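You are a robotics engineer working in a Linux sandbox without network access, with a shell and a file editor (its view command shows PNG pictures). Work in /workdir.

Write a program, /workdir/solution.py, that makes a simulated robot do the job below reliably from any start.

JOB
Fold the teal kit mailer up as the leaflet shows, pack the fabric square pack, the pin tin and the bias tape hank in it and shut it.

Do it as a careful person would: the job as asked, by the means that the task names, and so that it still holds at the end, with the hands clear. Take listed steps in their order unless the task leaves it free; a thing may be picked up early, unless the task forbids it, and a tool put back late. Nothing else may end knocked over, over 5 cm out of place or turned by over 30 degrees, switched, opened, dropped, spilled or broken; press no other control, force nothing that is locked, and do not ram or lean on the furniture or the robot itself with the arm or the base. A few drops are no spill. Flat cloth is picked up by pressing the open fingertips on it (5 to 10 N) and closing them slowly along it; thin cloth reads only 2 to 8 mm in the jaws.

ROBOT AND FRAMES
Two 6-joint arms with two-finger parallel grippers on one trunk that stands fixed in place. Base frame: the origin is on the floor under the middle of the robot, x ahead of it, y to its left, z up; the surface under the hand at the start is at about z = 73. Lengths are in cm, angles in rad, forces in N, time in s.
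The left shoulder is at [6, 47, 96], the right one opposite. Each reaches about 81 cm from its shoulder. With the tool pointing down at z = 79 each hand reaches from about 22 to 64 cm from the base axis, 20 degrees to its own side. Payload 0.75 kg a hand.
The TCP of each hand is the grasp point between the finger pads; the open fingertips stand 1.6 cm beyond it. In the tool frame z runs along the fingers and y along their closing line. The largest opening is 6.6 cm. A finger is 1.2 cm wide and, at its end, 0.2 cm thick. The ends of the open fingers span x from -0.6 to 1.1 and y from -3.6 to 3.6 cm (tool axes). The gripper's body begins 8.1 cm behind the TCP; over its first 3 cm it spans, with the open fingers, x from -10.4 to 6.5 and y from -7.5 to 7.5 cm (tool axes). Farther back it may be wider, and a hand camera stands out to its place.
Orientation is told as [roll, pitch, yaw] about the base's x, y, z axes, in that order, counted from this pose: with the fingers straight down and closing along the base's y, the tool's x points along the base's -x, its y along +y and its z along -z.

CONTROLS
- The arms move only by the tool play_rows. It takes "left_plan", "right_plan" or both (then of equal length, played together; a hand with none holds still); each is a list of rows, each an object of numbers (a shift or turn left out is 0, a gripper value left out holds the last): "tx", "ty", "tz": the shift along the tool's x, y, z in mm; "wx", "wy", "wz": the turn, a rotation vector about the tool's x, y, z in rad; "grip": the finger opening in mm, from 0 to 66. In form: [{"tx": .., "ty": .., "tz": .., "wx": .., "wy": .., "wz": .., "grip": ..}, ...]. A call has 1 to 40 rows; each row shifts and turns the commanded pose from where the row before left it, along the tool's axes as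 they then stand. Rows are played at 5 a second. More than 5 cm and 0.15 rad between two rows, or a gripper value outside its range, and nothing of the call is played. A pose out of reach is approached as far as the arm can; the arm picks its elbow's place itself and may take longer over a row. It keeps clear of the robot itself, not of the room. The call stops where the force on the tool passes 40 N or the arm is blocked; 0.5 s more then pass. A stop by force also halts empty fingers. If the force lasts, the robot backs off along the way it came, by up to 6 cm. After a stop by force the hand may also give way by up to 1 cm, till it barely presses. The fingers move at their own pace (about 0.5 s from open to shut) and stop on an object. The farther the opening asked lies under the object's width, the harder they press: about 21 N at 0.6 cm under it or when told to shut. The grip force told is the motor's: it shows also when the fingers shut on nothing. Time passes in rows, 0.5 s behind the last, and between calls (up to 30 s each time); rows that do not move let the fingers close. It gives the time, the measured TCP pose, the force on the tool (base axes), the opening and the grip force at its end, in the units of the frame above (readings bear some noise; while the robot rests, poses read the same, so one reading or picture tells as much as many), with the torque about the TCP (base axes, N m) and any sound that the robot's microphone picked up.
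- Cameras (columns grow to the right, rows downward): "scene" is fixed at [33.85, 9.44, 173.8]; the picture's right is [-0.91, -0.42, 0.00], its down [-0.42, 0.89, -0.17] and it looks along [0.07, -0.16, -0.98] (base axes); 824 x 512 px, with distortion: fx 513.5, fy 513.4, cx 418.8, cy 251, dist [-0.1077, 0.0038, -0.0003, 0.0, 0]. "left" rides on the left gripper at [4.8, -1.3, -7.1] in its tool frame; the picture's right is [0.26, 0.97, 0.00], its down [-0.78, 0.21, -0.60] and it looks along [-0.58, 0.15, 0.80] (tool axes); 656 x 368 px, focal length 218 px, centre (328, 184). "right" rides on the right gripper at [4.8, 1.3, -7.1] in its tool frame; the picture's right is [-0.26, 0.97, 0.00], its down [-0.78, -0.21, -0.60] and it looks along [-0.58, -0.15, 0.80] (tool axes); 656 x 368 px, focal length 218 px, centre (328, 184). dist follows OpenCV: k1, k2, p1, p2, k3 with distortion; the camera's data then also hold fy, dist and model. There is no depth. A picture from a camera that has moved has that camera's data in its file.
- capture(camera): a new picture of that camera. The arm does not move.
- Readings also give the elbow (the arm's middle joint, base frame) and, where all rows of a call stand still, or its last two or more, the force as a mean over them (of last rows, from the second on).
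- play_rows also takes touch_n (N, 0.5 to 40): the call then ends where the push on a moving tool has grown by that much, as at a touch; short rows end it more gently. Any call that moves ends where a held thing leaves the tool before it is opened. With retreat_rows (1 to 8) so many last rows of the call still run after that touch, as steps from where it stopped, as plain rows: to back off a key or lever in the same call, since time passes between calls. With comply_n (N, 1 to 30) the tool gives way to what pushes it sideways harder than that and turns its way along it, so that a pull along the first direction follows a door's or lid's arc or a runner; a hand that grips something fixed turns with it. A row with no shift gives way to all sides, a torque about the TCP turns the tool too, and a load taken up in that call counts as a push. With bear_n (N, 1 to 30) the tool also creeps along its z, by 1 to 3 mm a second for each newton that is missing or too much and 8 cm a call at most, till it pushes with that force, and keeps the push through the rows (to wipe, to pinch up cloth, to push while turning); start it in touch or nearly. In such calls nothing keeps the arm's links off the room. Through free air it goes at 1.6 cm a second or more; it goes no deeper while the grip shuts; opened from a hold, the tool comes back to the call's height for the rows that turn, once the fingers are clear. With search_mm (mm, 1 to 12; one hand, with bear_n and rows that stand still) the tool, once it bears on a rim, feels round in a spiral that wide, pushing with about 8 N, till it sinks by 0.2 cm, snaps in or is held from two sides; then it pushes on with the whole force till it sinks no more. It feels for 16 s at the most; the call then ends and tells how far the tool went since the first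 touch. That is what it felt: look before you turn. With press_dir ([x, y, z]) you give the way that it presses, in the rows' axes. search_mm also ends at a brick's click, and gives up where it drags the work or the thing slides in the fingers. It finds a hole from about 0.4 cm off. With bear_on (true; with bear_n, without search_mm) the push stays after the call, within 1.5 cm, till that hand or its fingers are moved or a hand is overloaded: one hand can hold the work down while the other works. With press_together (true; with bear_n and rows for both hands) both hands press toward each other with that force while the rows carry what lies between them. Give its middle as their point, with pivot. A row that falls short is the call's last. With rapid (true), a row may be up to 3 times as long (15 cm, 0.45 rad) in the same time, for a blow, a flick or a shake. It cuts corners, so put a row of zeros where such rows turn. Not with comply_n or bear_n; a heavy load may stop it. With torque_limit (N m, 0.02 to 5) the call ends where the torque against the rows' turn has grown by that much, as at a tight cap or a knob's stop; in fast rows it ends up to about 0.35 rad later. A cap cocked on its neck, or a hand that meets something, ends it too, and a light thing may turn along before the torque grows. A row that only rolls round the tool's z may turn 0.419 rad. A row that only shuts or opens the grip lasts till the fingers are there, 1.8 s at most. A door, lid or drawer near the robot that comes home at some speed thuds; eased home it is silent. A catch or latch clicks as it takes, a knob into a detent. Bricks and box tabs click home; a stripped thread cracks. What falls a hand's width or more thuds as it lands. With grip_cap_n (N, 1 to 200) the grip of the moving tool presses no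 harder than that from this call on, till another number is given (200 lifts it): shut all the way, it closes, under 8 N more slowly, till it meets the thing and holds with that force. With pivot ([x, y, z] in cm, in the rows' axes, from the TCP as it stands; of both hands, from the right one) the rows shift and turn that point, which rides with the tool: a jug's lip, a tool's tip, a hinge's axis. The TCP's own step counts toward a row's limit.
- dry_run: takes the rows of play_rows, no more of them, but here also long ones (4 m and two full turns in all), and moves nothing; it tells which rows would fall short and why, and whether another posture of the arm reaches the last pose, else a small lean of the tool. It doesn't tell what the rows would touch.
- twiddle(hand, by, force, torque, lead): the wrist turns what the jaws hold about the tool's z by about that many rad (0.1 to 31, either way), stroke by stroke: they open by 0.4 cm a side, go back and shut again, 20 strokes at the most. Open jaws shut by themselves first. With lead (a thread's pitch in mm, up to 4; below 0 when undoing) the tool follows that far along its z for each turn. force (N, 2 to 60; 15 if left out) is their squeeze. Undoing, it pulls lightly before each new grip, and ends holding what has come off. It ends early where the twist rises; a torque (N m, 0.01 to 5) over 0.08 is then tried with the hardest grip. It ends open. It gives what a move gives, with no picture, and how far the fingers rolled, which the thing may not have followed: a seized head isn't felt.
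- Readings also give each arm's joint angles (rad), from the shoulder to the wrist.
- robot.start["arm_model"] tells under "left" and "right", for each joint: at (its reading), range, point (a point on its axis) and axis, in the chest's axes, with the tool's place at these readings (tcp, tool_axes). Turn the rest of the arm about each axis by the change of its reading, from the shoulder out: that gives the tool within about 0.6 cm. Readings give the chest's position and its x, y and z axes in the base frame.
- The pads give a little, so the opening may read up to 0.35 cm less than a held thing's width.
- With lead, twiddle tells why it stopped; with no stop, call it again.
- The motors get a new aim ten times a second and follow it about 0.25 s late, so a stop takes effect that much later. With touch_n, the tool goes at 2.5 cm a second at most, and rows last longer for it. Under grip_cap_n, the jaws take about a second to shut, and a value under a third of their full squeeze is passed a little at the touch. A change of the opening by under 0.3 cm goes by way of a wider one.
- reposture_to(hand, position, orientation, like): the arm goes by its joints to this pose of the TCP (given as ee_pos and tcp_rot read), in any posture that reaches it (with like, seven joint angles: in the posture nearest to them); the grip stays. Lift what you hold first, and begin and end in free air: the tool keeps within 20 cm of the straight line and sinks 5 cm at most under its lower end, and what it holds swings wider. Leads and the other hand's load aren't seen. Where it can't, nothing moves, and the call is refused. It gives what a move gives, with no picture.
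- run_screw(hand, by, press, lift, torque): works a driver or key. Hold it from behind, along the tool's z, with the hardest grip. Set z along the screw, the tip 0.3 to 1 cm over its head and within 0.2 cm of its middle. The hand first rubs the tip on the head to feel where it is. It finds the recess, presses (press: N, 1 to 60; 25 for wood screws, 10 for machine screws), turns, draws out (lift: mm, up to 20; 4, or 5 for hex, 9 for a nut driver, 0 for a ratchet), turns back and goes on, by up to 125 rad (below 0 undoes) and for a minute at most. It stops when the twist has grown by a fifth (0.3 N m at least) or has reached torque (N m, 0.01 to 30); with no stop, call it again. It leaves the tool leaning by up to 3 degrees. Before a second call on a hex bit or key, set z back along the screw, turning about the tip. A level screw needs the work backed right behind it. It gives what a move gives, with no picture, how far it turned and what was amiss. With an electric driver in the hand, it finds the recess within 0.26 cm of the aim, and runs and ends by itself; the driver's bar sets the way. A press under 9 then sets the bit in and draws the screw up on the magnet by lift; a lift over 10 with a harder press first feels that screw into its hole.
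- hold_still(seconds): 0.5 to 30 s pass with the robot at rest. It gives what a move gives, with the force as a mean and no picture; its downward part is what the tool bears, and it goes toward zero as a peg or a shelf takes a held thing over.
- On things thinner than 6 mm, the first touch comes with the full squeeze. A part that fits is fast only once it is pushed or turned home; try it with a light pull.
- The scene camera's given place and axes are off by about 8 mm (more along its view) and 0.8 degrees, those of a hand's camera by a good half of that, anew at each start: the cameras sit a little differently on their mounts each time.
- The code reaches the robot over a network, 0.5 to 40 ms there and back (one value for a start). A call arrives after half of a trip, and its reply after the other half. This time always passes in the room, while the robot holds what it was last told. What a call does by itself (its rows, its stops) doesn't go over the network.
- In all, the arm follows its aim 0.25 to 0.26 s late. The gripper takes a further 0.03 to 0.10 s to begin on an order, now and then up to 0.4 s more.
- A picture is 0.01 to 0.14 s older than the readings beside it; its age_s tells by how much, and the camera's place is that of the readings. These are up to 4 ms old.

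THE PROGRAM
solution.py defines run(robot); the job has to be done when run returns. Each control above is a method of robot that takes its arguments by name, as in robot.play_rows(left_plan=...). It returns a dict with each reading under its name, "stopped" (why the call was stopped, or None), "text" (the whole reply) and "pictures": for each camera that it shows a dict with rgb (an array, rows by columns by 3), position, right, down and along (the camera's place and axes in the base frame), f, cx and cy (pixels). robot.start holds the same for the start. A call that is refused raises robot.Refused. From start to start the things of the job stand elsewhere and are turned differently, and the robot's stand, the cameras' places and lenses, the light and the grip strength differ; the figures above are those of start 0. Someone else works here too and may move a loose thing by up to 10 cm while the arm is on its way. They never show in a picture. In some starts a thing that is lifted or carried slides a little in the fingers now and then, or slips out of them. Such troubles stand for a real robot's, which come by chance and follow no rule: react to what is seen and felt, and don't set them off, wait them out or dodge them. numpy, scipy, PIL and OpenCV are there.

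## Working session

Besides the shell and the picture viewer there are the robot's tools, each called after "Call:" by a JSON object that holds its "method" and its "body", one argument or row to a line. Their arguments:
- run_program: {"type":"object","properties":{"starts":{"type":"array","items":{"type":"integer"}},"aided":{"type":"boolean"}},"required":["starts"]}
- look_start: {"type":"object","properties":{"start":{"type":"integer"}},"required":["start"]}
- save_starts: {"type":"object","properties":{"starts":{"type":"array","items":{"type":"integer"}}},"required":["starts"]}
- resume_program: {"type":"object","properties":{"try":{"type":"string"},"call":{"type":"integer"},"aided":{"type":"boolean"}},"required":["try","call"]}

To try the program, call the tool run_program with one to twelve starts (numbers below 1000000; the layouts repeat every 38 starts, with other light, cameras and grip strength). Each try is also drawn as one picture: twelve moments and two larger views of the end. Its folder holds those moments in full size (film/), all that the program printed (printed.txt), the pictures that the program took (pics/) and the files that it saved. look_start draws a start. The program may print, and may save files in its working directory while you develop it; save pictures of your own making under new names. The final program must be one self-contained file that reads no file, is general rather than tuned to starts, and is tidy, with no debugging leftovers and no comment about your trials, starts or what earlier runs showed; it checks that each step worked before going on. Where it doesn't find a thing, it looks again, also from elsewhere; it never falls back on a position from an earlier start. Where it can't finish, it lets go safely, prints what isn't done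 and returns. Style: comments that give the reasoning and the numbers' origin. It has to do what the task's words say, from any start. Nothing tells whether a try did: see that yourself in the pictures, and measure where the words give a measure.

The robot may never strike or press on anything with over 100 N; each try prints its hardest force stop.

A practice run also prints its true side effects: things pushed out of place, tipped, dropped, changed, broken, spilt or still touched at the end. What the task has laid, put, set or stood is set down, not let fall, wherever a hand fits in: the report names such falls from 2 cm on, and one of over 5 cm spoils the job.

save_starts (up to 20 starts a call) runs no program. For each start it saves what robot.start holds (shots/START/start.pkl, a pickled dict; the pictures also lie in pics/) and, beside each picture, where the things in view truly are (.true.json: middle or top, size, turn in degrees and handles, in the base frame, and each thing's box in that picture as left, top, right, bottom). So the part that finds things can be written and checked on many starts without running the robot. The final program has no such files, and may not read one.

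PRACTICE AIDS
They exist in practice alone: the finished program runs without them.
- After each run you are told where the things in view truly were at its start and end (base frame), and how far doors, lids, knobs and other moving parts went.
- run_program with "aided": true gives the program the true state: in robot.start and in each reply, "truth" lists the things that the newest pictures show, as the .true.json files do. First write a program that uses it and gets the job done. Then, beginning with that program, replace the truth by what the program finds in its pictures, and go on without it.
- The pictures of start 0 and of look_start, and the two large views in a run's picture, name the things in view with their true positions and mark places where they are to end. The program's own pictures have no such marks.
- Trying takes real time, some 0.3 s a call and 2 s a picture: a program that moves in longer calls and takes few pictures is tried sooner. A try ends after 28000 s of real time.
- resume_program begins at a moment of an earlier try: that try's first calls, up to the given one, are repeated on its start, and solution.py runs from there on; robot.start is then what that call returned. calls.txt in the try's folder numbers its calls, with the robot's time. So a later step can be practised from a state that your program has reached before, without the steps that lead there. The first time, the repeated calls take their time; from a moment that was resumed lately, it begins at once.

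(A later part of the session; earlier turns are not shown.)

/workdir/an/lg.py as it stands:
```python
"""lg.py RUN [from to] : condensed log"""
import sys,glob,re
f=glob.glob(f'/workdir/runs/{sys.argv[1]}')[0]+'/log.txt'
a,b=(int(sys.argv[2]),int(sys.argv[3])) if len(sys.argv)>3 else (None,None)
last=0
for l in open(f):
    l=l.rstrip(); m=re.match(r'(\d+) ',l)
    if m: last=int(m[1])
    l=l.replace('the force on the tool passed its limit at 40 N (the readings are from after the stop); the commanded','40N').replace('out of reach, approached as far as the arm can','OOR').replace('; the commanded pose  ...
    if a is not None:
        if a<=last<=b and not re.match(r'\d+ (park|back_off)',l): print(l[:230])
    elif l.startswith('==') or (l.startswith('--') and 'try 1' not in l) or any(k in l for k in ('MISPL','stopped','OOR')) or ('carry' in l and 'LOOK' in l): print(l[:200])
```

```bash
cd /workdir; python an/lg.py 083_start70 | grep -E "^==|^--" | tail -12; n=$(grep "== shut" runs/083_start70/log.txt | awk '{print $(NF-2)}'); python an/lg.py 083_start70 $n 700 | cut -c1-250
```

```text
== lock the left wall call 360 t 968.1
== pack the fabric square pack call 379 t 991.6
== pack the pin tin call 409 t 1067.7
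== pack the bias tape hank call 426 t 1108.0
== shut the lid call 452 t 1172.3
-- try 2 call 480
-- try 3 call 496
-- try 4 call 518
-- try 5 call 538
-- try 6 call 565
-- try 7 call 577
-- try 8 call 600
455 pinch_wall:1099 r -5.6,-4.0,9.0 e 0.0,-0.2,-0.0 F -1,2,3 g3.97
456 pinch_wall:1100 LOOK r(0.94,0.03) ok 35.9,-7.7,-35.2 err 0.9,-0.4,-0.2 F:86/90
457 pinch_wall:1102 r -5.8,-2.9,3.7 e -0.1,0.1,0.1 F -2,6,10 g0.19 |35.9,-7.8,-35.0,0.0,0.0| FSP<39.5,-4.5,74.1,-32.0,0.0> PT<36.7,-8.5,74.1,141.0,0.0> BTH<33.7,-12.7,74.1,-40.0,0.0>
458 carry:1158 r -3.6,-3.4,3.6 e 0.0,0.1,0.0 F 1,7,-1 g0.19 |37.3,-7.4,-16.0,0.0,0.0| FSP<39.7,-3.1,74.1,-13.0,0.0> PT<38.3,-7.8,74.1,160.0,0.0> BTH<36.8,-12.8,74.1,-21.0,0.0>
460 carry:1161 LOOK s(0.49,0.02) r(0.97,0.04) ok 37.3,-7.2,-16.1 err 0.0,0.2,-0.1
461 arrange:1199 r -5.8,-3.0,3.6 e 0.0,0.1,0.0 F 2,5,-0 g0.19
462 let_go:1145 r -5.9,-3.8,9.3 e -0.0,0.2,-0.2 F -1,-0,-7 g3.98 |37.2,-7.2,-15.0,0.0,0.0|
464 turn_wings_in:1748 l 6.7,13.8,19.0 e -0.1,0.2,-0.2 F 2,-1,4 g3.99
465 turn_wings_in:1749 LOOK l(0.63,0.07) ok 37.2,-7.0,-14.9 err -0.0,0.2,0.1
466 turn_wings_in:1748 r 6.8,-14.0,19.2 e -0.1,-0.4,0.0 F 2,-0,4 g4.00
467 turn_wings_in:1749 LOOK r(0.51,0.04) ok 37.1,-7.0,-14.7 err -0.1,0.2,0.3
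468 turn_wings_in:1751 l 5.8,12.1,13.2 e 0.1,0.5,-0.3 F -16,9,-2 g0.21 FSP<39.6,-2.8,74.2,-12.0,1.0> BTH<36.9,-12.5,74.2,-20.0,1.0>
468 turn_wings_in:1751 r 5.5,-11.5,13.2 e -0.0,0.1,-0.3 F -8,-7,-0 g0.20
469 turn_wings_in:1755 l 2.1,8.1,13.4 e -0.1,0.0,-0.1 F -11,9,-0 g0.36 |37.3,-7.0,-16.0,0.2,1.0| PT<38.3,-7.4,74.3,160.0,1.0> RW=94 LW=96
469 turn_wings_in:1755 r 2.1,-8.1,13.2 e 0.0,0.0,-0.2 F -4,-9,1 g0.38
470 turn_wings_in:1758 l 0.9,8.1,12.8 e -0.1,-0.0,-0.1 F 11,-12,-4 g0.36 L=8
470 turn_wings_in:1758 r 1.1,-8.0,12.7 e -0.0,0.1,-0.2 F 1,4,5 g0.39
471 turn_wings_in:1758 l 0.2,8.1,12.1 e 0.0,-0.0,0.1 F 10,-10,-3 g0.36 L=16
471 turn_wings_in:1758 r 0.1,-8.0,12.1 e -0.0,0.1,0.1 F 1,3,3 g0.39
472 turn_wings_in:1758 l -0.5,7.9,11.1 e 0.2,-0.2,-0.1 F 1,-1,5 g0.33 |37.5,-7.3,-16.0,0.2,2.0| L=25
472 turn_wings_in:1758 r -0.5,-8.1,11.2 e 0.2,0.0,0.1 F 0,3,5 g0.39
473 turn_wings_in:1758 l -1.3,8.0,10.0 e -0.0,-0.1,-0.1 F 1,-3,4 g0.38 |37.4,-7.1,-15.0,0.2,2.0| L=34
473 turn_wings_in:1758 r -1.1,-7.9,10.2 e 0.2,0.2,0.1 F 1,3,4 g0.41
474 turn_wings_in:1758 l -1.7,8.2,8.8 e 0.1,-0.0,-0.1 F 1,-3,3 g0.37 LW=93 L=43
474 turn_wings_in:1758 r -1.5,-8.1,9.0 e 0.3,0.2,0.1 F -0,-6,6 g0.39
476 turn_wings_in:1760 l -0.1,9.2,11.7 e 0.2,-0.1,0.3 F -1,0,-6 g2.16 |36.2,-7.2,-22.0,0.0,0.0| FSP<39.0,-3.1,74.1,-19.0,0.0> PT<37.1,-7.7,74.1,155.0,0.0> BTH<35.2,-12.5,74.1,-26.0,0.0> RW=83 LW=83 L=24
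476 turn_wings_in:1760 r -0.2,-9.0,11.4 e 0.1,0.3,-0.0 F -1,-2,-6 g2.15
477 turn_wings_in:1761 l -3.5,10.4,15.2 e 0.2,0.1,0.1 F 6,-7,-5 g2.16
477 turn_wings_in:1761 r -3.5,-10.1,15.0 e 0.2,0.1,-0.1 F 2,8,-4 g2.15
480 turn_wings_in:1762 LOOK s(0.33,0.03) l(0.97,0.00) r(0.96,0.00) ok 36.3,-7.0,-21.7 err 0.1,0.2,0.3 RW:78/83 [L=22] [LW=84] [RW=78]
-- try 2 call 480
482 press_on:1091 l -2.3,11.0,9.5 e -0.0,-0.1,0.4 F -10,3,3 g4.65
483 press_on:1092 LOOK l(0.95,0.01) ok 36.3,-7.1,-21.5 err 0.1,0.1,0.5 RW:78/83
484 press_on:1093 l -2.3,9.6,8.0 e -0.0,0.1,0.1 F -10,3,4 g4.65
485 press_on:1094 l -2.2,9.1,6.9 e 0.1,0.3,-0.3 F -8,4,21 g4.68 |36.1,-7.4,-22.0,0.0,0.0|
486 bend_tuck:1770 r -0.5,-10.3,19.8 e 0.2,0.1,-0.0 F -3,-5,5 g2.96 H -6,3,21
487 bend_tuck:1772 LOOK r(0.82,0.00) ok 36.2,-7.1,-20.8 err 0.1,0.3,1.2 [T=0]
488 bend_tuck:1774 r 0.5,-8.3,19.9 e 0.3,0.1,-0.3 F -1,-4,-4 g2.96 H -6,3,21
489 bend_tuck:1775 r 0.2,-6.2,20.5 e 0.1,0.2,0.3 F -3,-6,6 g0.18 H -5,2,20 LW=79 RW=78 L=19
490 bend_tuck:1779 r -7.3,-6.3,14.5 e -0.1,0.1,0.4 F -1,-4,10 g0.18 H -1,2,18 |36.0,-7.6,-22.0,0.0,0.0| FSP<38.8,-3.5,74.1,-19.0,0.0> BTH<35.0,-12.9,74.1,-26.0,0.0> LT=87 LW=88 LI=93 T=3 RW=88 RT=95 L=56 RI=85
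492 bend_tuck:1781 r -6.5,-6.3,13.4 e -0.4,0.1,0.0 F 1,4,-6 g0.21 H -2,2,19 T=51 L=46
493 bend_tuck:1782 r -5.1,-6.5,11.0 e -0.5,-0.1,-0.3 F 2,3,-7 g0.28 H -1,2,14 |36.2,-7.8,-21.0,0.1,0.0| PT<37.2,-8.2,74.1,156.0,0.0> BTH<35.4,-13.1,74.1,-25.0,0.0> T=89
495 bend_tuck:1784 r -6.3,-17.4,13.3 e 0.0,0.0,0.1 F 4,4,3 g4.49 H 1,2,2 |36.8,-7.9,-21.0,0.0,0.0| FSP<39.7,-3.7,74.1,-18.0,0.0> PT<37.8,-8.3,74.1,156.0,0.0> BTH<36.0,-13.2,74.1,-26.0,0.0> L=43 T=51
496 bend_tuck:1786 LOOK r(0.71,0.00) ok 37.1,-7.5,-21.4 err 0.3,0.4,-0.4 LT:80/86 LI:100/93 RT:80/94 [L=42] [T=54]
-- try 3 call 496
497 tuck_in:1796 r -7.3,-1.4,16.5 e 0.2,-0.0,-0.3 F -0,-11,-1 g5.39 H -0,1,2
498 tuck_in:1797 LOOK r(0.73,0.00) ok 36.9,-7.8,-21.2 err 0.1,0.1,-0.2 LT:80/86 LI:100/93 RT:80/94
499 tuck_in:1800 r -6.6,-0.9,14.2 e -0.1,0.1,0.0 F -1,2,5 g5.39 H -1,0,2
500 tuck_in:1800 r -6.4,-0.9,13.2 e -0.2,0.1,-0.0 F -1,3,5 g5.39 H -1,1,2 T=64
501 tuck_in:1800 r -6.1,-1.0,12.1 e -0.2,0.0,-0.0 F 0,2,5 g5.40 H -1,1,2 |37.3,-8.1,-20.0,0.0,0.0| FSP<40.1,-3.8,74.1,-17.0,0.0> PT<38.3,-8.4,74.1,157.0,0.0> BTH<36.5,-13.4,74.1,-24.0,0.0> T=71 L=46
502 tuck_in:1800 r -5.2,-1.0,11.3 e -0.0,-0.0,0.0 F -2,-11,3 g5.40 H -1,1,3 |38.2,-8.3,-18.0,0.0,0.0| FSP<40.9,-3.9,74.1,-16.0,0.0> PT<39.2,-8.6,74.1,159.0,0.0> BTH<37.6,-13.6,74.1,-22.0,0.0> T=75 L=49
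503 tuck_in:1800 r -4.2,-0.9,10.9 e 0.2,0.1,0.2 F -2,-7,4 g5.40 H 2,0,1 |39.2,-8.5,-17.0,0.0,0.0| FSP<41.7,-4.0,74.1,-14.0,0.0> PT<40.2,-8.7,74.1,160.0,0.0> BTH<38.7,-13.9,74.1,-21.0,0.0> L=51
504 tuck_in:1800 r -4.7,-1.1,8.9 e 0.2,-0.1,-0.0 F 0,3,7 g5.42 H 2,1,2 |39.5,-8.7,-16.0,0.0,0.0| T=66 L=63
505 tuck_in:1800 r -5.0,-1.2,8.3 e 0.1,-0.2,0.0 F 0,2,6 g5.41 H 1,-0,1 T=60 L=68
506 tuck_in:1800 r -5.2,-1.2,7.6 e 0.0,-0.2,-0.0 F 0,1,7 g5.41 H 1,-0,2 T=54 L=73
507 tuck_in:1800 r -5.4,-1.1,6.8 e 0.1,-0.1,0.1 F -1,2,5 g5.40 H 2,-0,2 T=51 L=78
508 tuck_in:1807 r -0.1,-1.3,8.2 e 0.0,-0.3,-0.1 F -2,-10,3 g6.25 H 1,0,1 BTH<39.1,-14.1,74.1,-20.0,0.0>
509 tuck_in:1807 r -0.2,-1.2,8.2 e -0.0,-0.2,0.0 F -1,-4,-2 g6.18 H 0,0,0 |39.5,-8.5,-16.0,0.0,0.0| L=80
510 tuck_in:1807 r -0.3,-1.1,7.6 e -0.0,-0.1,-0.1 F -2,-10,5 g6.19 H 1,0,1 L=83
511 tuck_in:1807 r -0.3,-1.1,7.3 e 0.0,-0.1,0.2 F -2,-10,8 g6.20 H 1,1,1 T=44 L=86
512 tuck_in:1807 r -0.3,-1.1,7.1 e 0.1,-0.1,0.6 F -1,-5,20 g6.12 H 2,0,2 T=32
513 tuck_in:1807 r -0.2,-1.1,7.0 e 0.1,-0.1,0.6 F 1,1,25 g6.09 H 1,-0,1 T=26
515 tuck_in:1810 r -6.9,-12.0,16.2 e 0.1,0.0,0.2 F 4,9,-1 g6.18 H 0,-0,0 |39.2,-8.8,-16.0,0.0,0.0| BTH<38.7,-14.2,74.1,-20.0,0.0> T=32 L=68
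518 tuck_in:1811 LOOK s(0.59,0.00) r(0.73,0.00) l(0.98,0.00) ok 39.4,-8.4,-15.5 err 0.2,0.4,0.5 LT:80/86 LI:100/93 RT:80/94 RI:100/85 [L=66] [T=34]
-- try 4 call 518
520 bend_tuck:1770 r -8.8,-10.6,10.0 e -0.3,-0.2,0.2 F -4,-3,-7 g2.98 H -0,0,1
521 bend_tuck:1772 LOOK r(0.71,0.00) ok 39.4,-8.5,-15.7 err 0.2,0.3,0.3 LT:80/86 LI:100/93 RT:80/94 RI:100/85 [T=34]
522 bend_tuck:1774 r -8.6,-8.4,9.9 e -0.1,0.0,0.3 F -2,-3,5 g2.98 H 0,1,1
523 bend_tuck:1775 r -8.2,-6.2,9.9 e 0.4,0.2,0.3 F -0,-3,5 g0.19 H -1,1,1 T=34
524 bend_tuck:1779 r -7.9,-6.4,11.4 e 0.0,-0.0,-0.2 F 2,4,-9 g0.19 H -0,0,0 |38.9,-8.8,-16.0,0.0,0.0| L=61
526 bend_tuck:1781 r -6.3,-6.4,12.9 e 0.2,0.0,-0.1 F 1,2,-9 g0.19 H -0,1,0 |39.8,-9.2,-16.0,0.5,2.0| T=48 L=51
527 bend_tuck:1782 r -4.9,-6.5,10.8 e 0.1,-0.1,-0.1 F 4,2,-6 g0.19 H 0,1,1 |43.9,-10.5,-16.0,2.3,21.0| T=70
529 bend_tuck:1784 r -6.5,-17.3,12.8 e 0.2,0.1,0.0 F 4,3,-0 g4.48 H -0,0,-0 |41.7,-9.5,-16.0,0.0,0.0| T=43
530 bend_tuck:1786 LOOK r(0.40,0.22) MISPLACED 39.4,-8.5,-15.7 err -2.3,1.0,0.3 L:66/51 T:34/43 LT:80/86 LI:100/93 RT:80/94 RI:100/86 [L=66] [T=34]
532 let_go:1145 r -5.5,-23.4,12.9 e 0.0,-0.2,-0.1 F -0,1,-7 g4.48 H -0,-1,1
534 let_go:1145 l -5.3,14.8,7.5 e 0.2,0.1,-0.2 F 10,-4,-6 g4.65
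537 find_mailer:1836 LOOK s(0.55,0.00) ok 41.9,-9.4,-16.1 err 0.2,0.1,-0.1 L:46/51 T:54/43 RT:80/94 [L=46] [T=54]
-- try 5 call 538
539 press_on:1091 l -2.3,11.0,8.9 e 0.0,-0.1,-0.2 F -12,4,3 g4.60
540 press_on:1092 LOOK l(0.93,0.00) ok 41.9,-9.3,-16.0 err 0.2,0.2,0.0 L:46/51 T:49/43 LT:80/86 LI:100/93 RT:80/94
541 press_on:1093 l -2.4,9.4,7.7 e -0.1,-0.1,-0.1 F -10,5,3 g4.60
542 press_on:1094 l -2.2,9.0,6.9 e 0.1,0.2,-0.3 F -2,2,20 g4.60
543 tuck_in:1796 r -8.3,-1.4,15.9 e -0.0,-0.0,-0.1 F -2,-10,-0 g5.41 H -1,3,21
544 tuck_in:1797 LOOK r(0.73,0.00) ok 41.9,-9.5,-15.8 err 0.2,0.0,0.2 L:47/51 T:48/43 LT:80/86 LI:100/93 RT:80/94
545 tuck_in:1800 r -7.6,-1.0,13.2 e -0.1,0.0,0.1 F -0,1,5 g5.40 H -2,3,21 T=44
546 tuck_in:1800 r -7.5,-0.9,11.7 e -0.3,0.1,-0.1 F 1,2,4 g5.42 H -1,1,20 T=57 L=53
547 tuck_in:1800 r -7.1,-1.0,10.5 e -0.5,0.0,-0.2 F -1,2,6 g5.44 H -1,2,20 T=71
548 tuck_in:1800 r -6.4,-0.9,9.7 e -0.6,0.1,-0.3 F -7,-11,1 g5.46 H -1,2,19 T=83 L=56
549 tuck_in:1800 r -5.6,-0.9,9.4 e -0.7,0.2,-0.2 F -8,-11,2 g5.45 H -3,2,20 T=94
550 tuck_in:1800 r -5.5,-0.9,8.4 e -0.5,0.1,-0.4 F -2,2,7 g5.50 H -2,2,20 T=96 L=61
551 tuck_in:1800 r -5.7,-0.9,8.0 e -0.5,0.1,-0.1 F -3,1,6 g5.48 H -1,2,20 L=65
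552 tuck_in:1800 r -6.1,-0.9,7.1 e -0.6,0.1,-0.3 F -2,2,8 g5.48 H -2,2,20 T=87 L=73
554 tuck_in:1800 r -6.1,-0.9,6.4 e -0.5,0.1,-0.1 F -2,1,6 g5.45 H -9,4,22 stopped in row 1 (right hand): the held thing left the tool |42.0,-9.6,-15.0,0.0,0.0| T=78 L=79
555 tuck_in:1807 r -0.8,-1.0,7.9 e -0.5,-0.0,-0.3 F -6,-7,5 g6.28 H -8,4,20 T=63
556 tuck_in:1807 r -0.6,-1.0,7.8 e -0.3,-0.0,-0.2 F -5,-9,2 g6.22 H -8,5,21 T=50 L=82
557 tuck_in:1807 r -0.5,-1.0,7.5 e -0.1,-0.0,-0.0 F -6,-10,4 g6.22 H -8,3,22 L=84
558 tuck_in:1807 r -0.5,-1.0,7.2 e -0.0,-0.0,0.2 F -7,-11,9 g6.19 H -7,4,22 L=87 T=42
559 tuck_in:1807 r -0.5,-1.0,7.0 e -0.0,-0.0,0.7 F -1,1,19 g6.14 H -7,4,21 T=31
560 tuck_in:1807 r -0.5,-0.9,7.0 e -0.0,0.0,0.7 F -2,-1,25 g6.09 H -6,3,21 T=26
562 tuck_in:1810 r -7.0,-11.9,16.1 e -0.0,0.1,0.1 F 4,8,-1 g6.26 H -4,3,20 L=69 T=35
565 tuck_in:1811 LOOK s(0.59,0.00) r(0.67,0.00) l(0.96,0.00) ok 42.2,-9.3,-14.9 err 0.2,0.3,0.1 T:40/35 LT:80/86 LI:100/93 RT:80/94 RI:100/86 [L=67] [T=40]
-- try 6 call 565
567 bend_tuck:1770 r -8.3,-10.0,9.8 e 0.0,0.4,0.4 F -3,-2,5 g2.99 H -3,3,21
568 bend_tuck:1772 LOOK r(0.77,0.00) ok 42.3,-9.3,-15.1 err 0.3,0.3,-0.1 T:40/35 LT:80/86 LI:100/93 RT:80/94 RI:100/86 [T=40]
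569 bend_tuck:1774 r -8.2,-8.7,8.7 e 0.1,-0.3,-0.5 F -2,-4,6 g2.99 H -3,3,20
570 bend_tuck:1775 r -8.6,-6.4,8.7 e -0.3,-0.0,-0.5 F -4,-6,0 g0.17 H -3,3,21 T=38 L=72
571 bend_tuck:1779 r -8.0,-6.5,11.2 e -0.3,-0.1,-0.2 F -3,-1,-7 g0.19 H -2,2,20 L=61
573 bend_tuck:1781 r -6.5,-6.5,13.1 e -0.3,-0.1,-0.2 F -0,0,-7 g0.19 H -1,2,21 T=52 L=48
574 bend_tuck:1782 r -5.1,-6.5,10.8 e -0.3,-0.1,-0.3 F 5,4,-11 g0.22 H -2,2,21 T=92
576 bend_tuck:1784 r -6.4,-17.5,13.1 e 0.1,-0.1,0.1 F 4,3,-8 g4.48 H -1,2,21 T=52
577 bend_tuck:1786 LOOK r(0.68,0.00) ok 42.3,-9.4,-14.7 err 0.2,0.3,0.3 LT:80/86 LI:100/93 RT:80/94 RI:100/86 [L=47] [T=54]
-- try 7 call 577
578 tuck_in:1796 r -8.1,-1.7,15.6 e -0.1,-0.3,-0.2 F -2,-10,-1 g5.40 H -1,2,21 FSP<44.4,-5.0,74.1,-12.0,0.0>
579 tuck_in:1797 LOOK r(0.73,0.00) ok 42.2,-9.8,-14.5 err 0.0,0.0,0.0 L:46/49 LT:80/86 LI:100/93 RT:80/94 RI:100/86
580 tuck_in:1800 r -7.1,-1.0,13.1 e -0.0,0.0,-0.1 F -1,1,5 g5.40 H -1,2,20 T=53
581 tuck_in:1800 r -7.0,-1.0,12.1 e -0.2,0.0,-0.1 F 1,1,5 g5.41 H -1,3,20 T=64 L=50
582 tuck_in:1800 r -6.6,-1.0,10.9 e -0.3,0.0,-0.3 F 0,3,6 g5.44 H -1,2,20 T=76 L=52
583 tuck_in:1800 r -6.0,-1.0,10.0 e -0.5,-0.0,-0.4 F -7,-11,2 g5.43 H -1,5,19 T=89
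584 tuck_in:1800 r -5.0,-1.0,9.7 e -0.3,0.0,-0.2 F -8,-12,2 g5.46 H -1,1,20 T=101 B=89
585 tuck_in:1800 r -5.1,-1.0,8.5 e -0.2,0.0,-0.4 F -0,4,5 g5.48 H -1,1,19 T=103 L=60
586 tuck_in:1800 r -5.1,-1.0,8.0 e 0.0,0.0,-0.2 F -1,1,7 g5.51 H -0,2,19 L=64
587 tuck_in:1800 r -5.1,-1.0,7.6 e 0.2,0.0,0.0 F 0,3,8 g5.44 H -0,1,19 L=69
589 tuck_in:1800 r -5.2,-1.1,6.5 e 0.3,-0.1,-0.2 F 0,-1,5 g5.44 H 4,-1,18 stopped in row 1 (right hand): the held thing left the tool T=97 L=79 B=87
590 tuck_in:1807 r 0.2,-1.2,8.1 e 0.3,-0.2,-0.2 F -4,-8,4 g6.21 H 1,0,17 T=94 F=86
591 tuck_in:1807 r 0.1,-1.2,8.0 e 0.3,-0.2,-0.1 F -4,-8,4 g6.27 H 1,1,18
592 tuck_in:1807 r 0.1,-1.2,7.5 e 0.4,-0.2,-0.1 F -4,-8,4 g6.27 H 2,1,17 L=86 T=91
593 tuck_in:1807 r 0.0,-1.1,7.4 e 0.4,-0.1,0.3 F -5,-10,12 g6.20 H 1,1,17
594 tuck_in:1807 r 0.1,-1.1,7.4 e 0.5,-0.1,0.9 F 1,-0,21 g6.15 H 1,1,17 L=88
595 tuck_in:1807 r 0.1,-1.2,7.3 e 0.5,-0.2,0.9 F -3,-5,28 g6.15 H 1,1,16
597 tuck_in:1810 r -7.0,-12.0,16.0 e 0.0,0.0,-0.0 F 4,6,-0 g6.20 H 1,2,16
600 tuck_in:1811 LOOK s(0.55,0.00) r(0.62,0.00) l(0.95,0.00) ok 42.3,-9.6,-14.3 err 0.2,0.2,-0.3 LT:80/86 LI:100/93 RT:80/94 RI:100/86 [L=87] [T=88]
-- try 8 call 600
601 tuck_in:1805 r 0.3,-1.0,10.3 e -0.2,0.0,-0.2 F 0,2,3 g6.20 H 0,1,16 |42.1,-9.8,-14.0,0.0,0.0|
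602 tuck_in:1807 r 0.2,-1.4,8.3 e -0.3,-0.4,-0.4 F 2,2,3 g6.20 H 0,2,16
603 tuck_in:1807 r 0.4,-1.3,8.2 e 0.0,-0.3,-0.3 F -6,-10,2 g6.20 H 1,2,16
604 tuck_in:1807 r 0.2,-1.3,7.6 e -0.0,-0.3,-0.4 F -7,-10,1 g6.20 H 1,2,16
605 tuck_in:1807 r -0.0,-1.2,7.4 e -0.1,-0.2,0.1 F -8,-10,7 g6.19 H -1,2,17 T=89
606 tuck_in:1807 r 0.1,-1.2,7.4 e 0.1,-0.2,0.6 F 0,-2,20 g6.15 H 1,1,16
607 tuck_in:1807 r 0.2,-1.2,7.4 e 0.1,-0.2,0.6 F -4,-7,24 g6.16 H 0,1,16 L=89 T=88 B=85
609 tuck_in:1810 r -6.9,-12.0,16.2 e 0.1,-0.0,0.2 F 4,9,-2 g6.25 H -0,2,16
612 tuck_in:1811 LOOK s(0.55,0.00) r(0.62,0.00) l(0.94,0.00) ok 42.3,-9.6,-14.3 err 0.2,0.2,-0.3 F:90/86 T:98/88 LT:80/86 LI:100/93 RT:80/94 [L=87] [T=98]
614 let_go:1145 r -6.8,-14.6,21.5 e 0.1,-0.1,-0.2 F -1,-0,-6 g6.25 H 0,2,16
616 let_go:1145 l -2.3,14.1,9.8 e -0.1,-0.0,-0.2 F 13,-5,-5 g4.55
```

View /workdir/runs/083_start70/film.png

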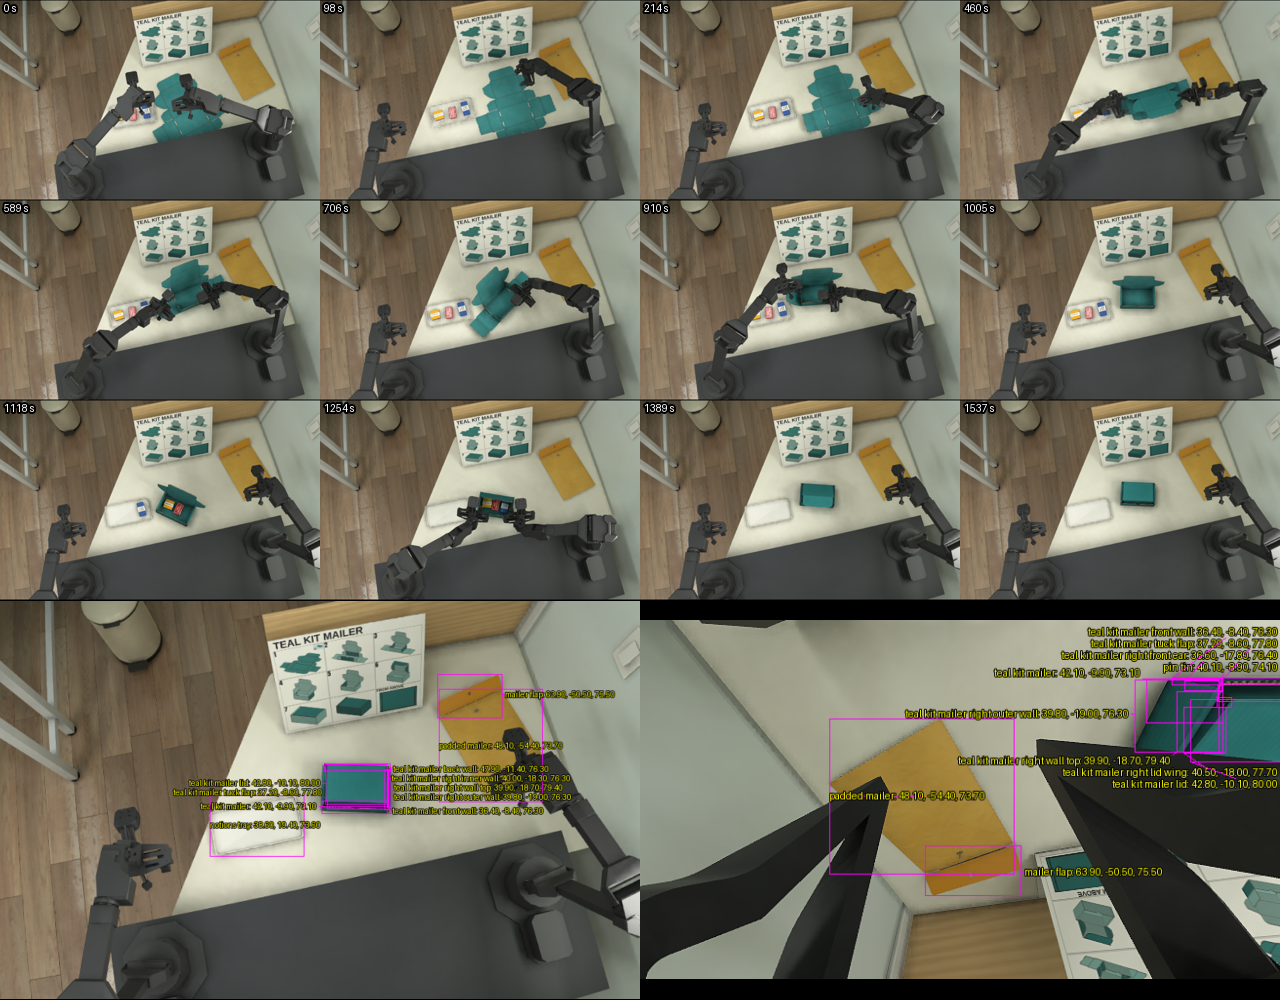

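```bash
cd /workdir && n=$(grep "== shut" runs/083_start73/log.txt | awk '{print $(NF-2)}'); python an/lg.py 083_start73 $n 560 | sed -E 's/(FSP|BTH)<[^>]*> ?//g' | cut -c1-200
```

```text
432 turn_wings_in:1748 l 8.2,13.8,19.2 e 0.2,0.1,0.1 F 1,-0,3 g3.99
433 turn_wings_in:1749 LOOK l(0.72,0.09) ok 40.1,-1.6,-2.9 err 0.2,0.2,-0.9
434 turn_wings_in:1748 r 7.8,-13.8,19.0 e 0.0,-0.1,-0.1 F 2,1,4 g3.99
435 turn_wings_in:1749 LOOK r(0.60,0.05) ok 40.0,-1.5,-2.6 err 0.1,0.3,-0.6
436 turn_wings_in:1751 l 6.1,11.4,13.6 e -0.1,-0.2,0.1 F -11,7,1 g0.21
436 turn_wings_in:1751 r 6.0,-11.5,13.5 e 0.0,0.1,0.0 F -10,-8,0 g0.18
437 turn_wings_in:1755 l 2.7,8.1,13.6 e 0.1,0.0,0.0 F -6,8,1 g0.36 |39.6,-1.6,-2.0,0.1,0.0| PT<40.9,-1.8,74.1,-5.0,0.0> RW=94 LW=96
437 turn_wings_in:1755 r 2.8,-8.3,13.5 e 0.1,-0.2,-0.1 F -7,-10,1 g0.35
438 turn_wings_in:1758 l 1.7,8.1,13.1 e 0.1,-0.0,0.1 F 8,-9,-2 g0.37 L=8
438 turn_wings_in:1758 r 1.9,-8.2,13.0 e 0.3,-0.1,0.0 F 8,10,-2 g0.37
439 turn_wings_in:1758 l 0.7,8.0,12.4 e 0.1,-0.1,0.1 F 6,-5,-2 g0.37 |39.8,-1.6,-3.0,0.1,0.0| L=16
439 turn_wings_in:1758 r 0.9,-8.2,12.4 e 0.2,-0.1,0.1 F 5,8,-1 g0.37
440 turn_wings_in:1758 l -0.1,8.1,11.6 e 0.1,0.0,0.2 F 2,-2,5 g0.35 PT<41.2,-1.8,74.1,-5.0,0.0> L=24 RI=99
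440 turn_wings_in:1758 r 0.0,-8.1,11.6 e 0.2,0.0,0.2 F 2,1,5 g0.37
441 turn_wings_in:1758 l -0.8,8.0,10.5 e 0.0,-0.1,0.2 F 0,0,4 g0.35 |40.0,-1.6,-3.0,0.0,0.0| L=32
441 turn_wings_in:1758 r -0.7,-8.1,10.6 e 0.2,0.0,0.2 F 1,2,7 g0.39
442 turn_wings_in:1758 l -1.4,8.1,9.4 e 0.0,-0.1,0.1 F 1,-1,5 g0.33 L=41
442 turn_wings_in:1758 r -1.1,-8.3,9.6 e 0.3,-0.1,0.3 F 1,2,5 g0.37
444 turn_wings_in:1760 l 0.3,8.8,12.1 e 0.1,-0.5,0.3 F 1,-1,-6 g2.23 |38.6,-1.8,-11.0,0.0,0.0| PT<40.0,-2.3,74.1,-9.0,0.0> RW=80 LW=80 L=21
444 turn_wings_in:1760 r 0.3,-9.0,12.1 e 0.1,0.3,0.4 F -0,0,-7 g2.21
445 turn_wings_in:1761 l -2.9,10.3,15.5 e 0.2,0.0,-0.0 F 6,-7,-5 g2.23
445 turn_wings_in:1761 r -2.9,-10.1,15.6 e 0.2,0.1,0.1 F 5,9,-4 g2.21
448 turn_wings_in:1762 LOOK s(0.30,0.02) l(0.97,0.00) r(0.94,0.00) ok 38.9,-1.5,-11.5 err 0.3,0.3,-0.5 [L=21] [LW=81] [RW=81]
-- try 2 call 448
450 press_on:1091 l -2.2,10.9,9.4 e 0.1,-0.1,0.3 F -7,3,5 g4.65
451 press_on:1092 LOOK l(0.95,0.01) ok 38.8,-1.7,-11.0 err 0.2,0.1,0.0
452 press_on:1093 l -2.2,9.4,8.0 e 0.1,-0.1,0.2 F -7,4,3 g4.64 |38.6,-2.0,-11.0,0.0,0.0|
453 press_on:1094 l -2.3,9.0,6.8 e 0.0,0.2,-0.4 F 0,1,18 g4.60 |38.6,-2.2,-11.0,0.1,0.0| PT<40.0,-2.7,74.1,-9.0,0.0> 
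454 bend_tuck:1770 r 0.2,-10.2,20.1 e 0.3,0.2,0.0 F -4,-5,4 g2.99 H -1,0,18 LI=99
455 bend_tuck:1772 LOOK r(0.75,0.01) ok 38.8,-1.8,-10.0 err 0.2,0.4,1.0 T:20/0 [T=20]
456 bend_tuck:1774 r -0.3,-8.4,19.6 e 0.1,-0.0,-0.2 F -4,-4,4 g2.99 H 1,1,17
457 bend_tuck:1775 r -0.7,-6.3,19.7 e -0.2,0.1,-0.1 F -6,-6,4 g0.24 H 0,3,18 T=15
458 bend_tuck:1779 r -7.5,-6.4,13.1 e 0.1,0.0,0.3 F 1,2,5 g0.19 H 3,0,16 |38.4,-2.4,-11.0,0.1,0.0| LT=87 LW=88 LI=93 T=22 RW=88 RT=95 L=56 RI=85
460 bend_tuck:1781 r -6.4,-6.3,13.2 e -0.3,0.1,-0.2 F 1,1,-3 g0.22 H 2,1,15 T=50 L=48
461 bend_tuck:1782 r -5.2,-6.5,10.8 e -0.5,-0.1,-0.4 F 4,4,-5 g0.25 H 2,2,14 |38.7,-2.4,-10.0,0.1,0.0| T=86 L=50
463 bend_tuck:1784 r -6.5,-17.3,13.3 e -0.2,0.1,0.1 F 2,4,-7 g4.50 H 1,0,3 |39.2,-2.4,-10.0,0.0,0.0| PT<40.6,-2.8,74.1,-8.0,0.0> L=43 T=49
464 bend_tuck:1786 LOOK r(0.72,0.00) ok 39.7,-1.9,-10.5 err 0.5,0.5,-0.5 L:46/43 T:54/49 LT:80/87 LI:100/93 RT:80/94 [L=46] [T=54]
-- try 3 call 464
465 tuck_in:1796 r -7.8,-1.4,16.2 e -0.0,0.0,0.1 F -2,-12,-1 g5.39 H 0,1,2
466 tuck_in:1797 LOOK r(0.74,0.00) ok 39.1,-2.3,-10.2 err -0.1,0.1,-0.2 LT:80/87 LI:100/93 RI:100/85
467 tuck_in:1800 r -6.6,-1.0,14.2 e -0.2,0.1,-0.0 F -1,1,4 g5.39 H 0,0,1 T=52
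468 tuck_in:1800 r -6.5,-1.0,12.9 e -0.4,0.0,-0.3 F -1,-1,3 g5.38 H 0,0,3 T=66
469 tuck_in:1800 r -5.8,-1.2,11.7 e -0.1,-0.2,-0.4 F -0,2,6 g5.42 H -0,0,3 |40.1,-2.7,-9.0,0.0,0.0| PT<41.5,-3.1,74.1,-8.0,0.0> T=69 L=48
470 tuck_in:1800 r -4.9,-1.1,11.1 e 0.1,-0.1,-0.1 F -4,-11,2 g5.42 H -1,0,3 |41.1,-2.8,-9.0,0.0,0.0| PT<42.5,-3.2,74.1,-7.0,0.0> T=71 L=51
471 tuck_in:1800 r -4.1,-1.0,10.7 e 0.1,-0.0,0.0 F -5,-10,1 g5.42 H -0,1,2 |42.1,-2.9,-9.0,0.0,0.0| PT<43.4,-3.3,74.1,-7.0,0.0> L=53
472 tuck_in:1800 r -4.4,-1.2,8.9 e 0.2,-0.2,-0.4 F 1,2,5 g5.41 H -1,1,3 T=64 L=64
473 tuck_in:1800 r -4.6,-1.3,8.2 e 0.2,-0.3,-0.4 F 0,2,6 g5.40 H -1,1,3 T=59 L=68
474 tuck_in:1800 r -4.8,-1.2,7.7 e 0.2,-0.2,-0.2 F 1,2,6 g5.42 H -0,1,2 T=54 L=72
475 tuck_in:1800 r -5.1,-1.2,6.9 e 0.2,-0.2,-0.2 F 0,2,6 g5.39 H 0,1,3 T=49 L=77
476 tuck_in:1807 r 0.3,-1.4,8.1 e 0.1,-0.4,-0.4 F -4,-12,4 g6.22 H -0,1,2 L=80
477 tuck_in:1807 r 0.1,-1.3,7.9 e 0.0,-0.3,-0.4 F -5,-12,4 g6.20 H -0,1,1
478 tuck_in:1807 r 0.2,-1.3,7.5 e 0.2,-0.3,-0.4 F -6,-12,4 g6.19 H -1,0,1 L=84
479 tuck_in:1807 r 0.2,-1.2,7.3 e 0.3,-0.2,0.0 F -6,-14,9 g6.16 H -1,1,1 T=41 L=86
480 tuck_in:1807 r 0.2,-1.1,7.2 e 0.3,-0.1,0.5 F -0,-3,18 g6.12 H -1,1,3 |42.2,-2.7,-8.0,0.0,0.0| T=32
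481 tuck_in:1807 r 0.2,-1.2,7.0 e 0.3,-0.2,0.4 F 3,5,21 g6.16 H -0,2,1 T=27
483 tuck_in:1810 r -7.1,-12.1,15.8 e -0.1,-0.1,-0.2 F 4,8,-2 g6.21 H -0,0,2 |41.8,-3.0,-9.0,0.0,0.0| F=90 T=37 L=68
486 tuck_in:1811 LOOK s(0.55,0.03) r(0.76,0.03) l(0.97,0.08) ok 41.5,-2.7,-9.2 err -0.3,0.3,-0.2 L:71/68 LT:80/87 LI:100/93 RT:80/94 RI:100/86 [L=71] [T=36]
-- try 4 call 486
488 bend_tuck:1770 r -8.6,-10.2,8.8 e -0.3,0.2,-0.2 F -4,-3,5 g2.99 H 0,1,1
489 bend_tuck:1772 LOOK r(0.76,0.00) ok 42.4,-2.3,-9.4 err 0.6,0.7,-0.4 LT:80/87 LI:100/93 RT:80/94 [T=36]
490 bend_tuck:1774 r -8.2,-8.4,9.3 e 0.0,-0.0,-0.1 F -4,-4,6 g2.99 H 0,0,3
491 bend_tuck:1775 r -8.0,-6.2,9.4 e 0.2,0.2,0.0 F -2,-5,3 g0.20 H -0,1,0
492 bend_tuck:1779 r -7.2,-6.3,12.4 e 0.2,0.1,0.2 F 0,1,-8 g0.19 H -0,1,1 L=55
494 bend_tuck:1781 r -5.7,-6.4,13.7 e 0.1,-0.0,0.0 F 1,2,-8 g0.17 H 0,1,1 |42.4,-3.4,-9.0,0.5,1.0| T=50 L=49
495 bend_tuck:1782 r -4.4,-6.6,11.3 e 0.0,-0.2,-0.1 F 3,3,-8 g0.17 H -1,1,-0 |47.3,-4.4,-9.0,2.3,22.0| T=68
497 bend_tuck:1784 r -6.1,-17.4,13.6 e -0.1,-0.0,0.1 F 4,3,-8 g4.48 H 1,0,1 |43.2,-3.5,-8.0,0.0,0.0| T=47
498 bend_tuck:1786 LOOK r(0.68,0.00) ok 43.6,-3.0,-9.0 err 0.4,0.5,-1.0 T:54/47 LT:80/87 LI:100/93 RT:80/94 [L=48] [T=54]
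-- try 5 call 498
499 tuck_in:1796 r -8.0,-1.8,15.5 e 0.1,-0.4,-0.1 F -4,-11,-0 g5.39 H -0,-0,0 
500 tuck_in:1797 LOOK r(0.75,0.00) ok 43.4,-3.5,-8.6 err 0.2,-0.0,-0.6 LT:80/87 LI:100/93 RT:80/94
501 tuck_in:1800 r -7.2,-1.0,13.3 e 0.0,0.0,0.0 F -1,1,4 g5.39 H -1,-0,-0 T=50
502 tuck_in:1800 r -6.8,-0.8,11.8 e 0.1,0.2,-0.2 F 1,1,4 g5.39 H -0,1,0 |43.8,-3.5,-8.0,0.0,0.0| T=55 L=53
503 tuck_in:1800 r -6.4,-0.9,10.7 e -0.0,0.1,-0.3 F 1,3,5 g5.39 H -1,0,1 |44.5,-3.5,-7.0,0.0,0.0| L=58
504 tuck_in:1800 r -5.1,-1.3,10.2 e 0.5,-0.3,-0.0 F -6,-10,3 g5.39 H 0,1,0 |45.9,-3.8,-4.0,0.0,0.0| L=60
505 tuck_in:1800 r -4.3,-1.2,9.9 e 0.4,-0.2,0.1 F -6,-12,1 g5.39 H -0,0,1 |46.7,-3.7,-4.0,0.0,0.0|
506 tuck_in:1800 r -4.5,-1.4,8.5 e 0.4,-0.4,-0.4 F 2,1,5 g5.42 H -1,-1,1 L=68
507 tuck_in:1800 r -4.7,-1.4,7.9 e 0.4,-0.4,-0.4 F 2,1,4 g5.43 H -0,-0,-0 T=50 L=72
508 tuck_in:1800 r -4.8,-1.4,7.2 e 0.5,-0.4,-0.3 F 2,0,5 g5.42 H 0,-1,1 T=47 L=76
509 tuck_in:1800 r -4.9,-1.3,6.6 e 0.6,-0.3,-0.1 F 1,1,6 g5.41 H -0,0,1 L=80
510 tuck_in:1807 r -0.0,-1.2,8.0 e 0.1,-0.2,-0.3 F -5,-10,3 g6.20 H -0,-0,0 |46.4,-3.6,-5.0,0.0,0.0|
511 tuck_in:1807 r 0.0,-1.1,7.9 e 0.2,-0.1,-0.3 F -5,-11,2 g6.20 H -1,0,0 L=82
512 tuck_in:1807 r -0.1,-1.1,7.3 e 0.2,-0.1,-0.3 F -6,-11,3 g6.21 H 0,1,1 L=86
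513 tuck_in:1807 r 0.0,-1.1,7.2 e 0.4,-0.1,0.2 F -8,-13,7 g6.17 H -0,1,-0 T=41
514 tuck_in:1807 r 0.0,-1.1,7.2 e 0.4,-0.1,0.7 F -3,-4,18 g6.11 H -0,-0,1 T=31
515 tuck_in:1807 r 0.1,-1.1,7.1 e 0.5,-0.1,0.7 F 0,1,24 g6.09 H -0,-0,1 T=28
517 tuck_in:1810 r -7.2,-11.8,16.2 e -0.2,0.2,0.2 F 5,8,-2 g6.20 H -1,-1,0 |46.2,-3.7,-5.0,0.0,0.0| T=37 L=68
520 tuck_in:1811 LOOK s(0.48,0.01) r(0.63,0.01) l(0.96,0.07) ok 44.4,-3.5,-5.2 err -1.8,0.2,-0.2 T:90/37 LT:80/87 LI:100/93 RT:80/94 [L=67] [T=90]
-- try 6 call 520
521 tuck_in:1805 r 1.1,-1.3,11.2 e 0.1,-0.2,-0.2 F -1,-1,4 g6.19 H -0,1,1 PT<44.1,-3.7,74.1,-5.0,0.0> T=46
522 tuck_in:1807 r 0.1,-1.2,7.8 e 0.3,-0.2,-0.4 F 1,0,5 g6.22 H 1,0,-0 L=81
523 tuck_in:1807 r -0.2,-0.9,7.7 e 0.1,0.1,-0.4 F -7,-10,3 g6.22 H -0,-0,-0 |46.0,-3.5,-6.0,0.0,0.0| PT<43.9,-3.4,74.1,-6.0,0.0> L=83
524 tuck_in:1807 r -0.2,-0.9,7.4 e 0.1,0.1,-0.2 F -8,-11,4 g6.22 H 0,-0,0 L=85
525 tuck_in:1807 r -0.3,-0.8,7.2 e 0.2,0.2,0.2 F -8,-10,7 g6.20 H -0,0,-0 T=44 L=87
526 tuck_in:1807 r -0.1,-0.9,7.0 e 0.3,0.1,0.7 F 1,1,19 g6.09 H -1,-0,-1 T=37
527 tuck_in:1807 r -0.2,-0.9,7.1 e 0.3,0.1,0.7 F -3,-6,23 g6.09 H -0,0,0 T=34
529 tuck_in:1810 r -6.7,-11.7,16.0 e 0.3,0.3,0.0 F 7,7,-1 g6.18 H 0,0,-1 T=37 L=68
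532 tuck_in:1811 LOOK s(0.56,0.00) r(0.73,0.00) l(0.95,0.00) ok 46.2,-3.3,-6.3 err 0.3,0.3,-0.3 F:88/91 T:42/37 LT:80/87 LI:100/93 RT:80/94 [L=66] [T=42]
-- try 7 call 532
534 bend_tuck:1770 r -8.5,-10.2,9.2 e -0.1,0.2,-0.0 F -5,-4,5 g2.99 H -0,-1,0
535 bend_tuck:1772 LOOK r(0.77,0.00) ok 46.3,-3.3,-6.7 err 0.4,0.3,-0.7 T:42/37 LT:80/87 LI:100/93 RT:80/94 [T=42]
536 bend_tuck:1774 r -8.4,-8.1,9.3 e 0.0,0.3,0.2 F -4,-4,5 g2.99 H -0,-0,0
537 bend_tuck:1775 r -8.2,-6.3,8.9 e 0.2,0.1,-0.1 F -6,-5,6 g0.19 H 0,0,-0 T=42
538 bend_tuck:1779 r -7.7,-6.3,11.2 e 0.1,0.1,0.1 F -0,3,-8 g0.21 H -0,-1,0 L=59
540 bend_tuck:1781 r -6.6,-6.5,13.1 e -0.2,-0.1,-0.1 F -3,0,-6 g0.20 H 1,-0,1 |46.3,-3.8,-5.0,0.3,2.0| T=50 L=49
541 bend_tuck:1782 r -5.1,-6.6,10.9 e -0.2,-0.2,-0.1 F 6,3,-8 g0.20 H 1,0,1 |50.3,-4.3,-5.0,2.1,20.0| T=74
543 bend_tuck:1784 r -6.7,-17.5,13.1 e -0.1,-0.1,0.2 F 5,2,-8 g4.51 H 0,0,-1 |49.4,-4.0,-6.0,0.0,0.0| T=44
544 bend_tuck:1786 LOOK r(0.33,0.26) MISPLACED 46.3,-3.3,-6.7 err 0.0,0.0,0.0 L:67/49 LT:80/87 LI:100/93 RT:80/94 [L=67] [T=42]
546 let_go:1145 r -6.0,-23.4,13.1 e -0.2,0.0,-0.3 F 2,1,-8 g4.51 H 0,-0,-1
548 let_go:1145 l -10.5,14.9,8.0 e -0.3,0.0,-0.2 F 8,-4,-6 g4.64
551 find_mailer:1836 LOOK s(0.54,0.00) ok 49.8,-3.9,-6.8 err 0.4,0.1,-0.8 T:52/44 RT:80/94 [L=49] [T=52]
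-- try 8 call 552
553 press_on:1091 l -2.2,11.2,9.2 e 0.1,0.1,0.1 F -11,4,3 g4.59 
554 press_on:1092 LOOK l(0.95,0.02) ok 49.7,-4.0,-6.5 err 0.3,0.0,-0.5 LT:80/87 LI:100/93 RT:80/94
555 press_on:1093 l -2.5,9.4,7.8 e -0.2,-0.1,-0.1 F -8,4,4 g4.59
556 press_on:1094 l -2.1,9.0,6.8 e 0.2,0.3,-0.4 F -1,2,21 g4.59
557 tuck_in:1796 r -8.8,-1.7,15.8 e -0.0,-0.3,0.2 F -6,-12,-1 g5.38 H -0,1,20
558 tuck_in:1797 LOOK r(0.71,0.00) ok 49.6,-4.2,-6.2 err 0.2,-0.1,-0.2 LT:80/87 LI:100/93 RT:80/94 RI:100/86
559 tuck_in:1800 r -7.4,-0.9,13.5 e 0.0,0.1,0.2 F -6,-9,1 g5.38 H -1,2,21
560 tuck_in:1800 r -7.4,-0.9,11.4 e -0.4,0.1,-0.4 F 1,3,5 g5.39 H -1,3,20 T=56 L=55
```

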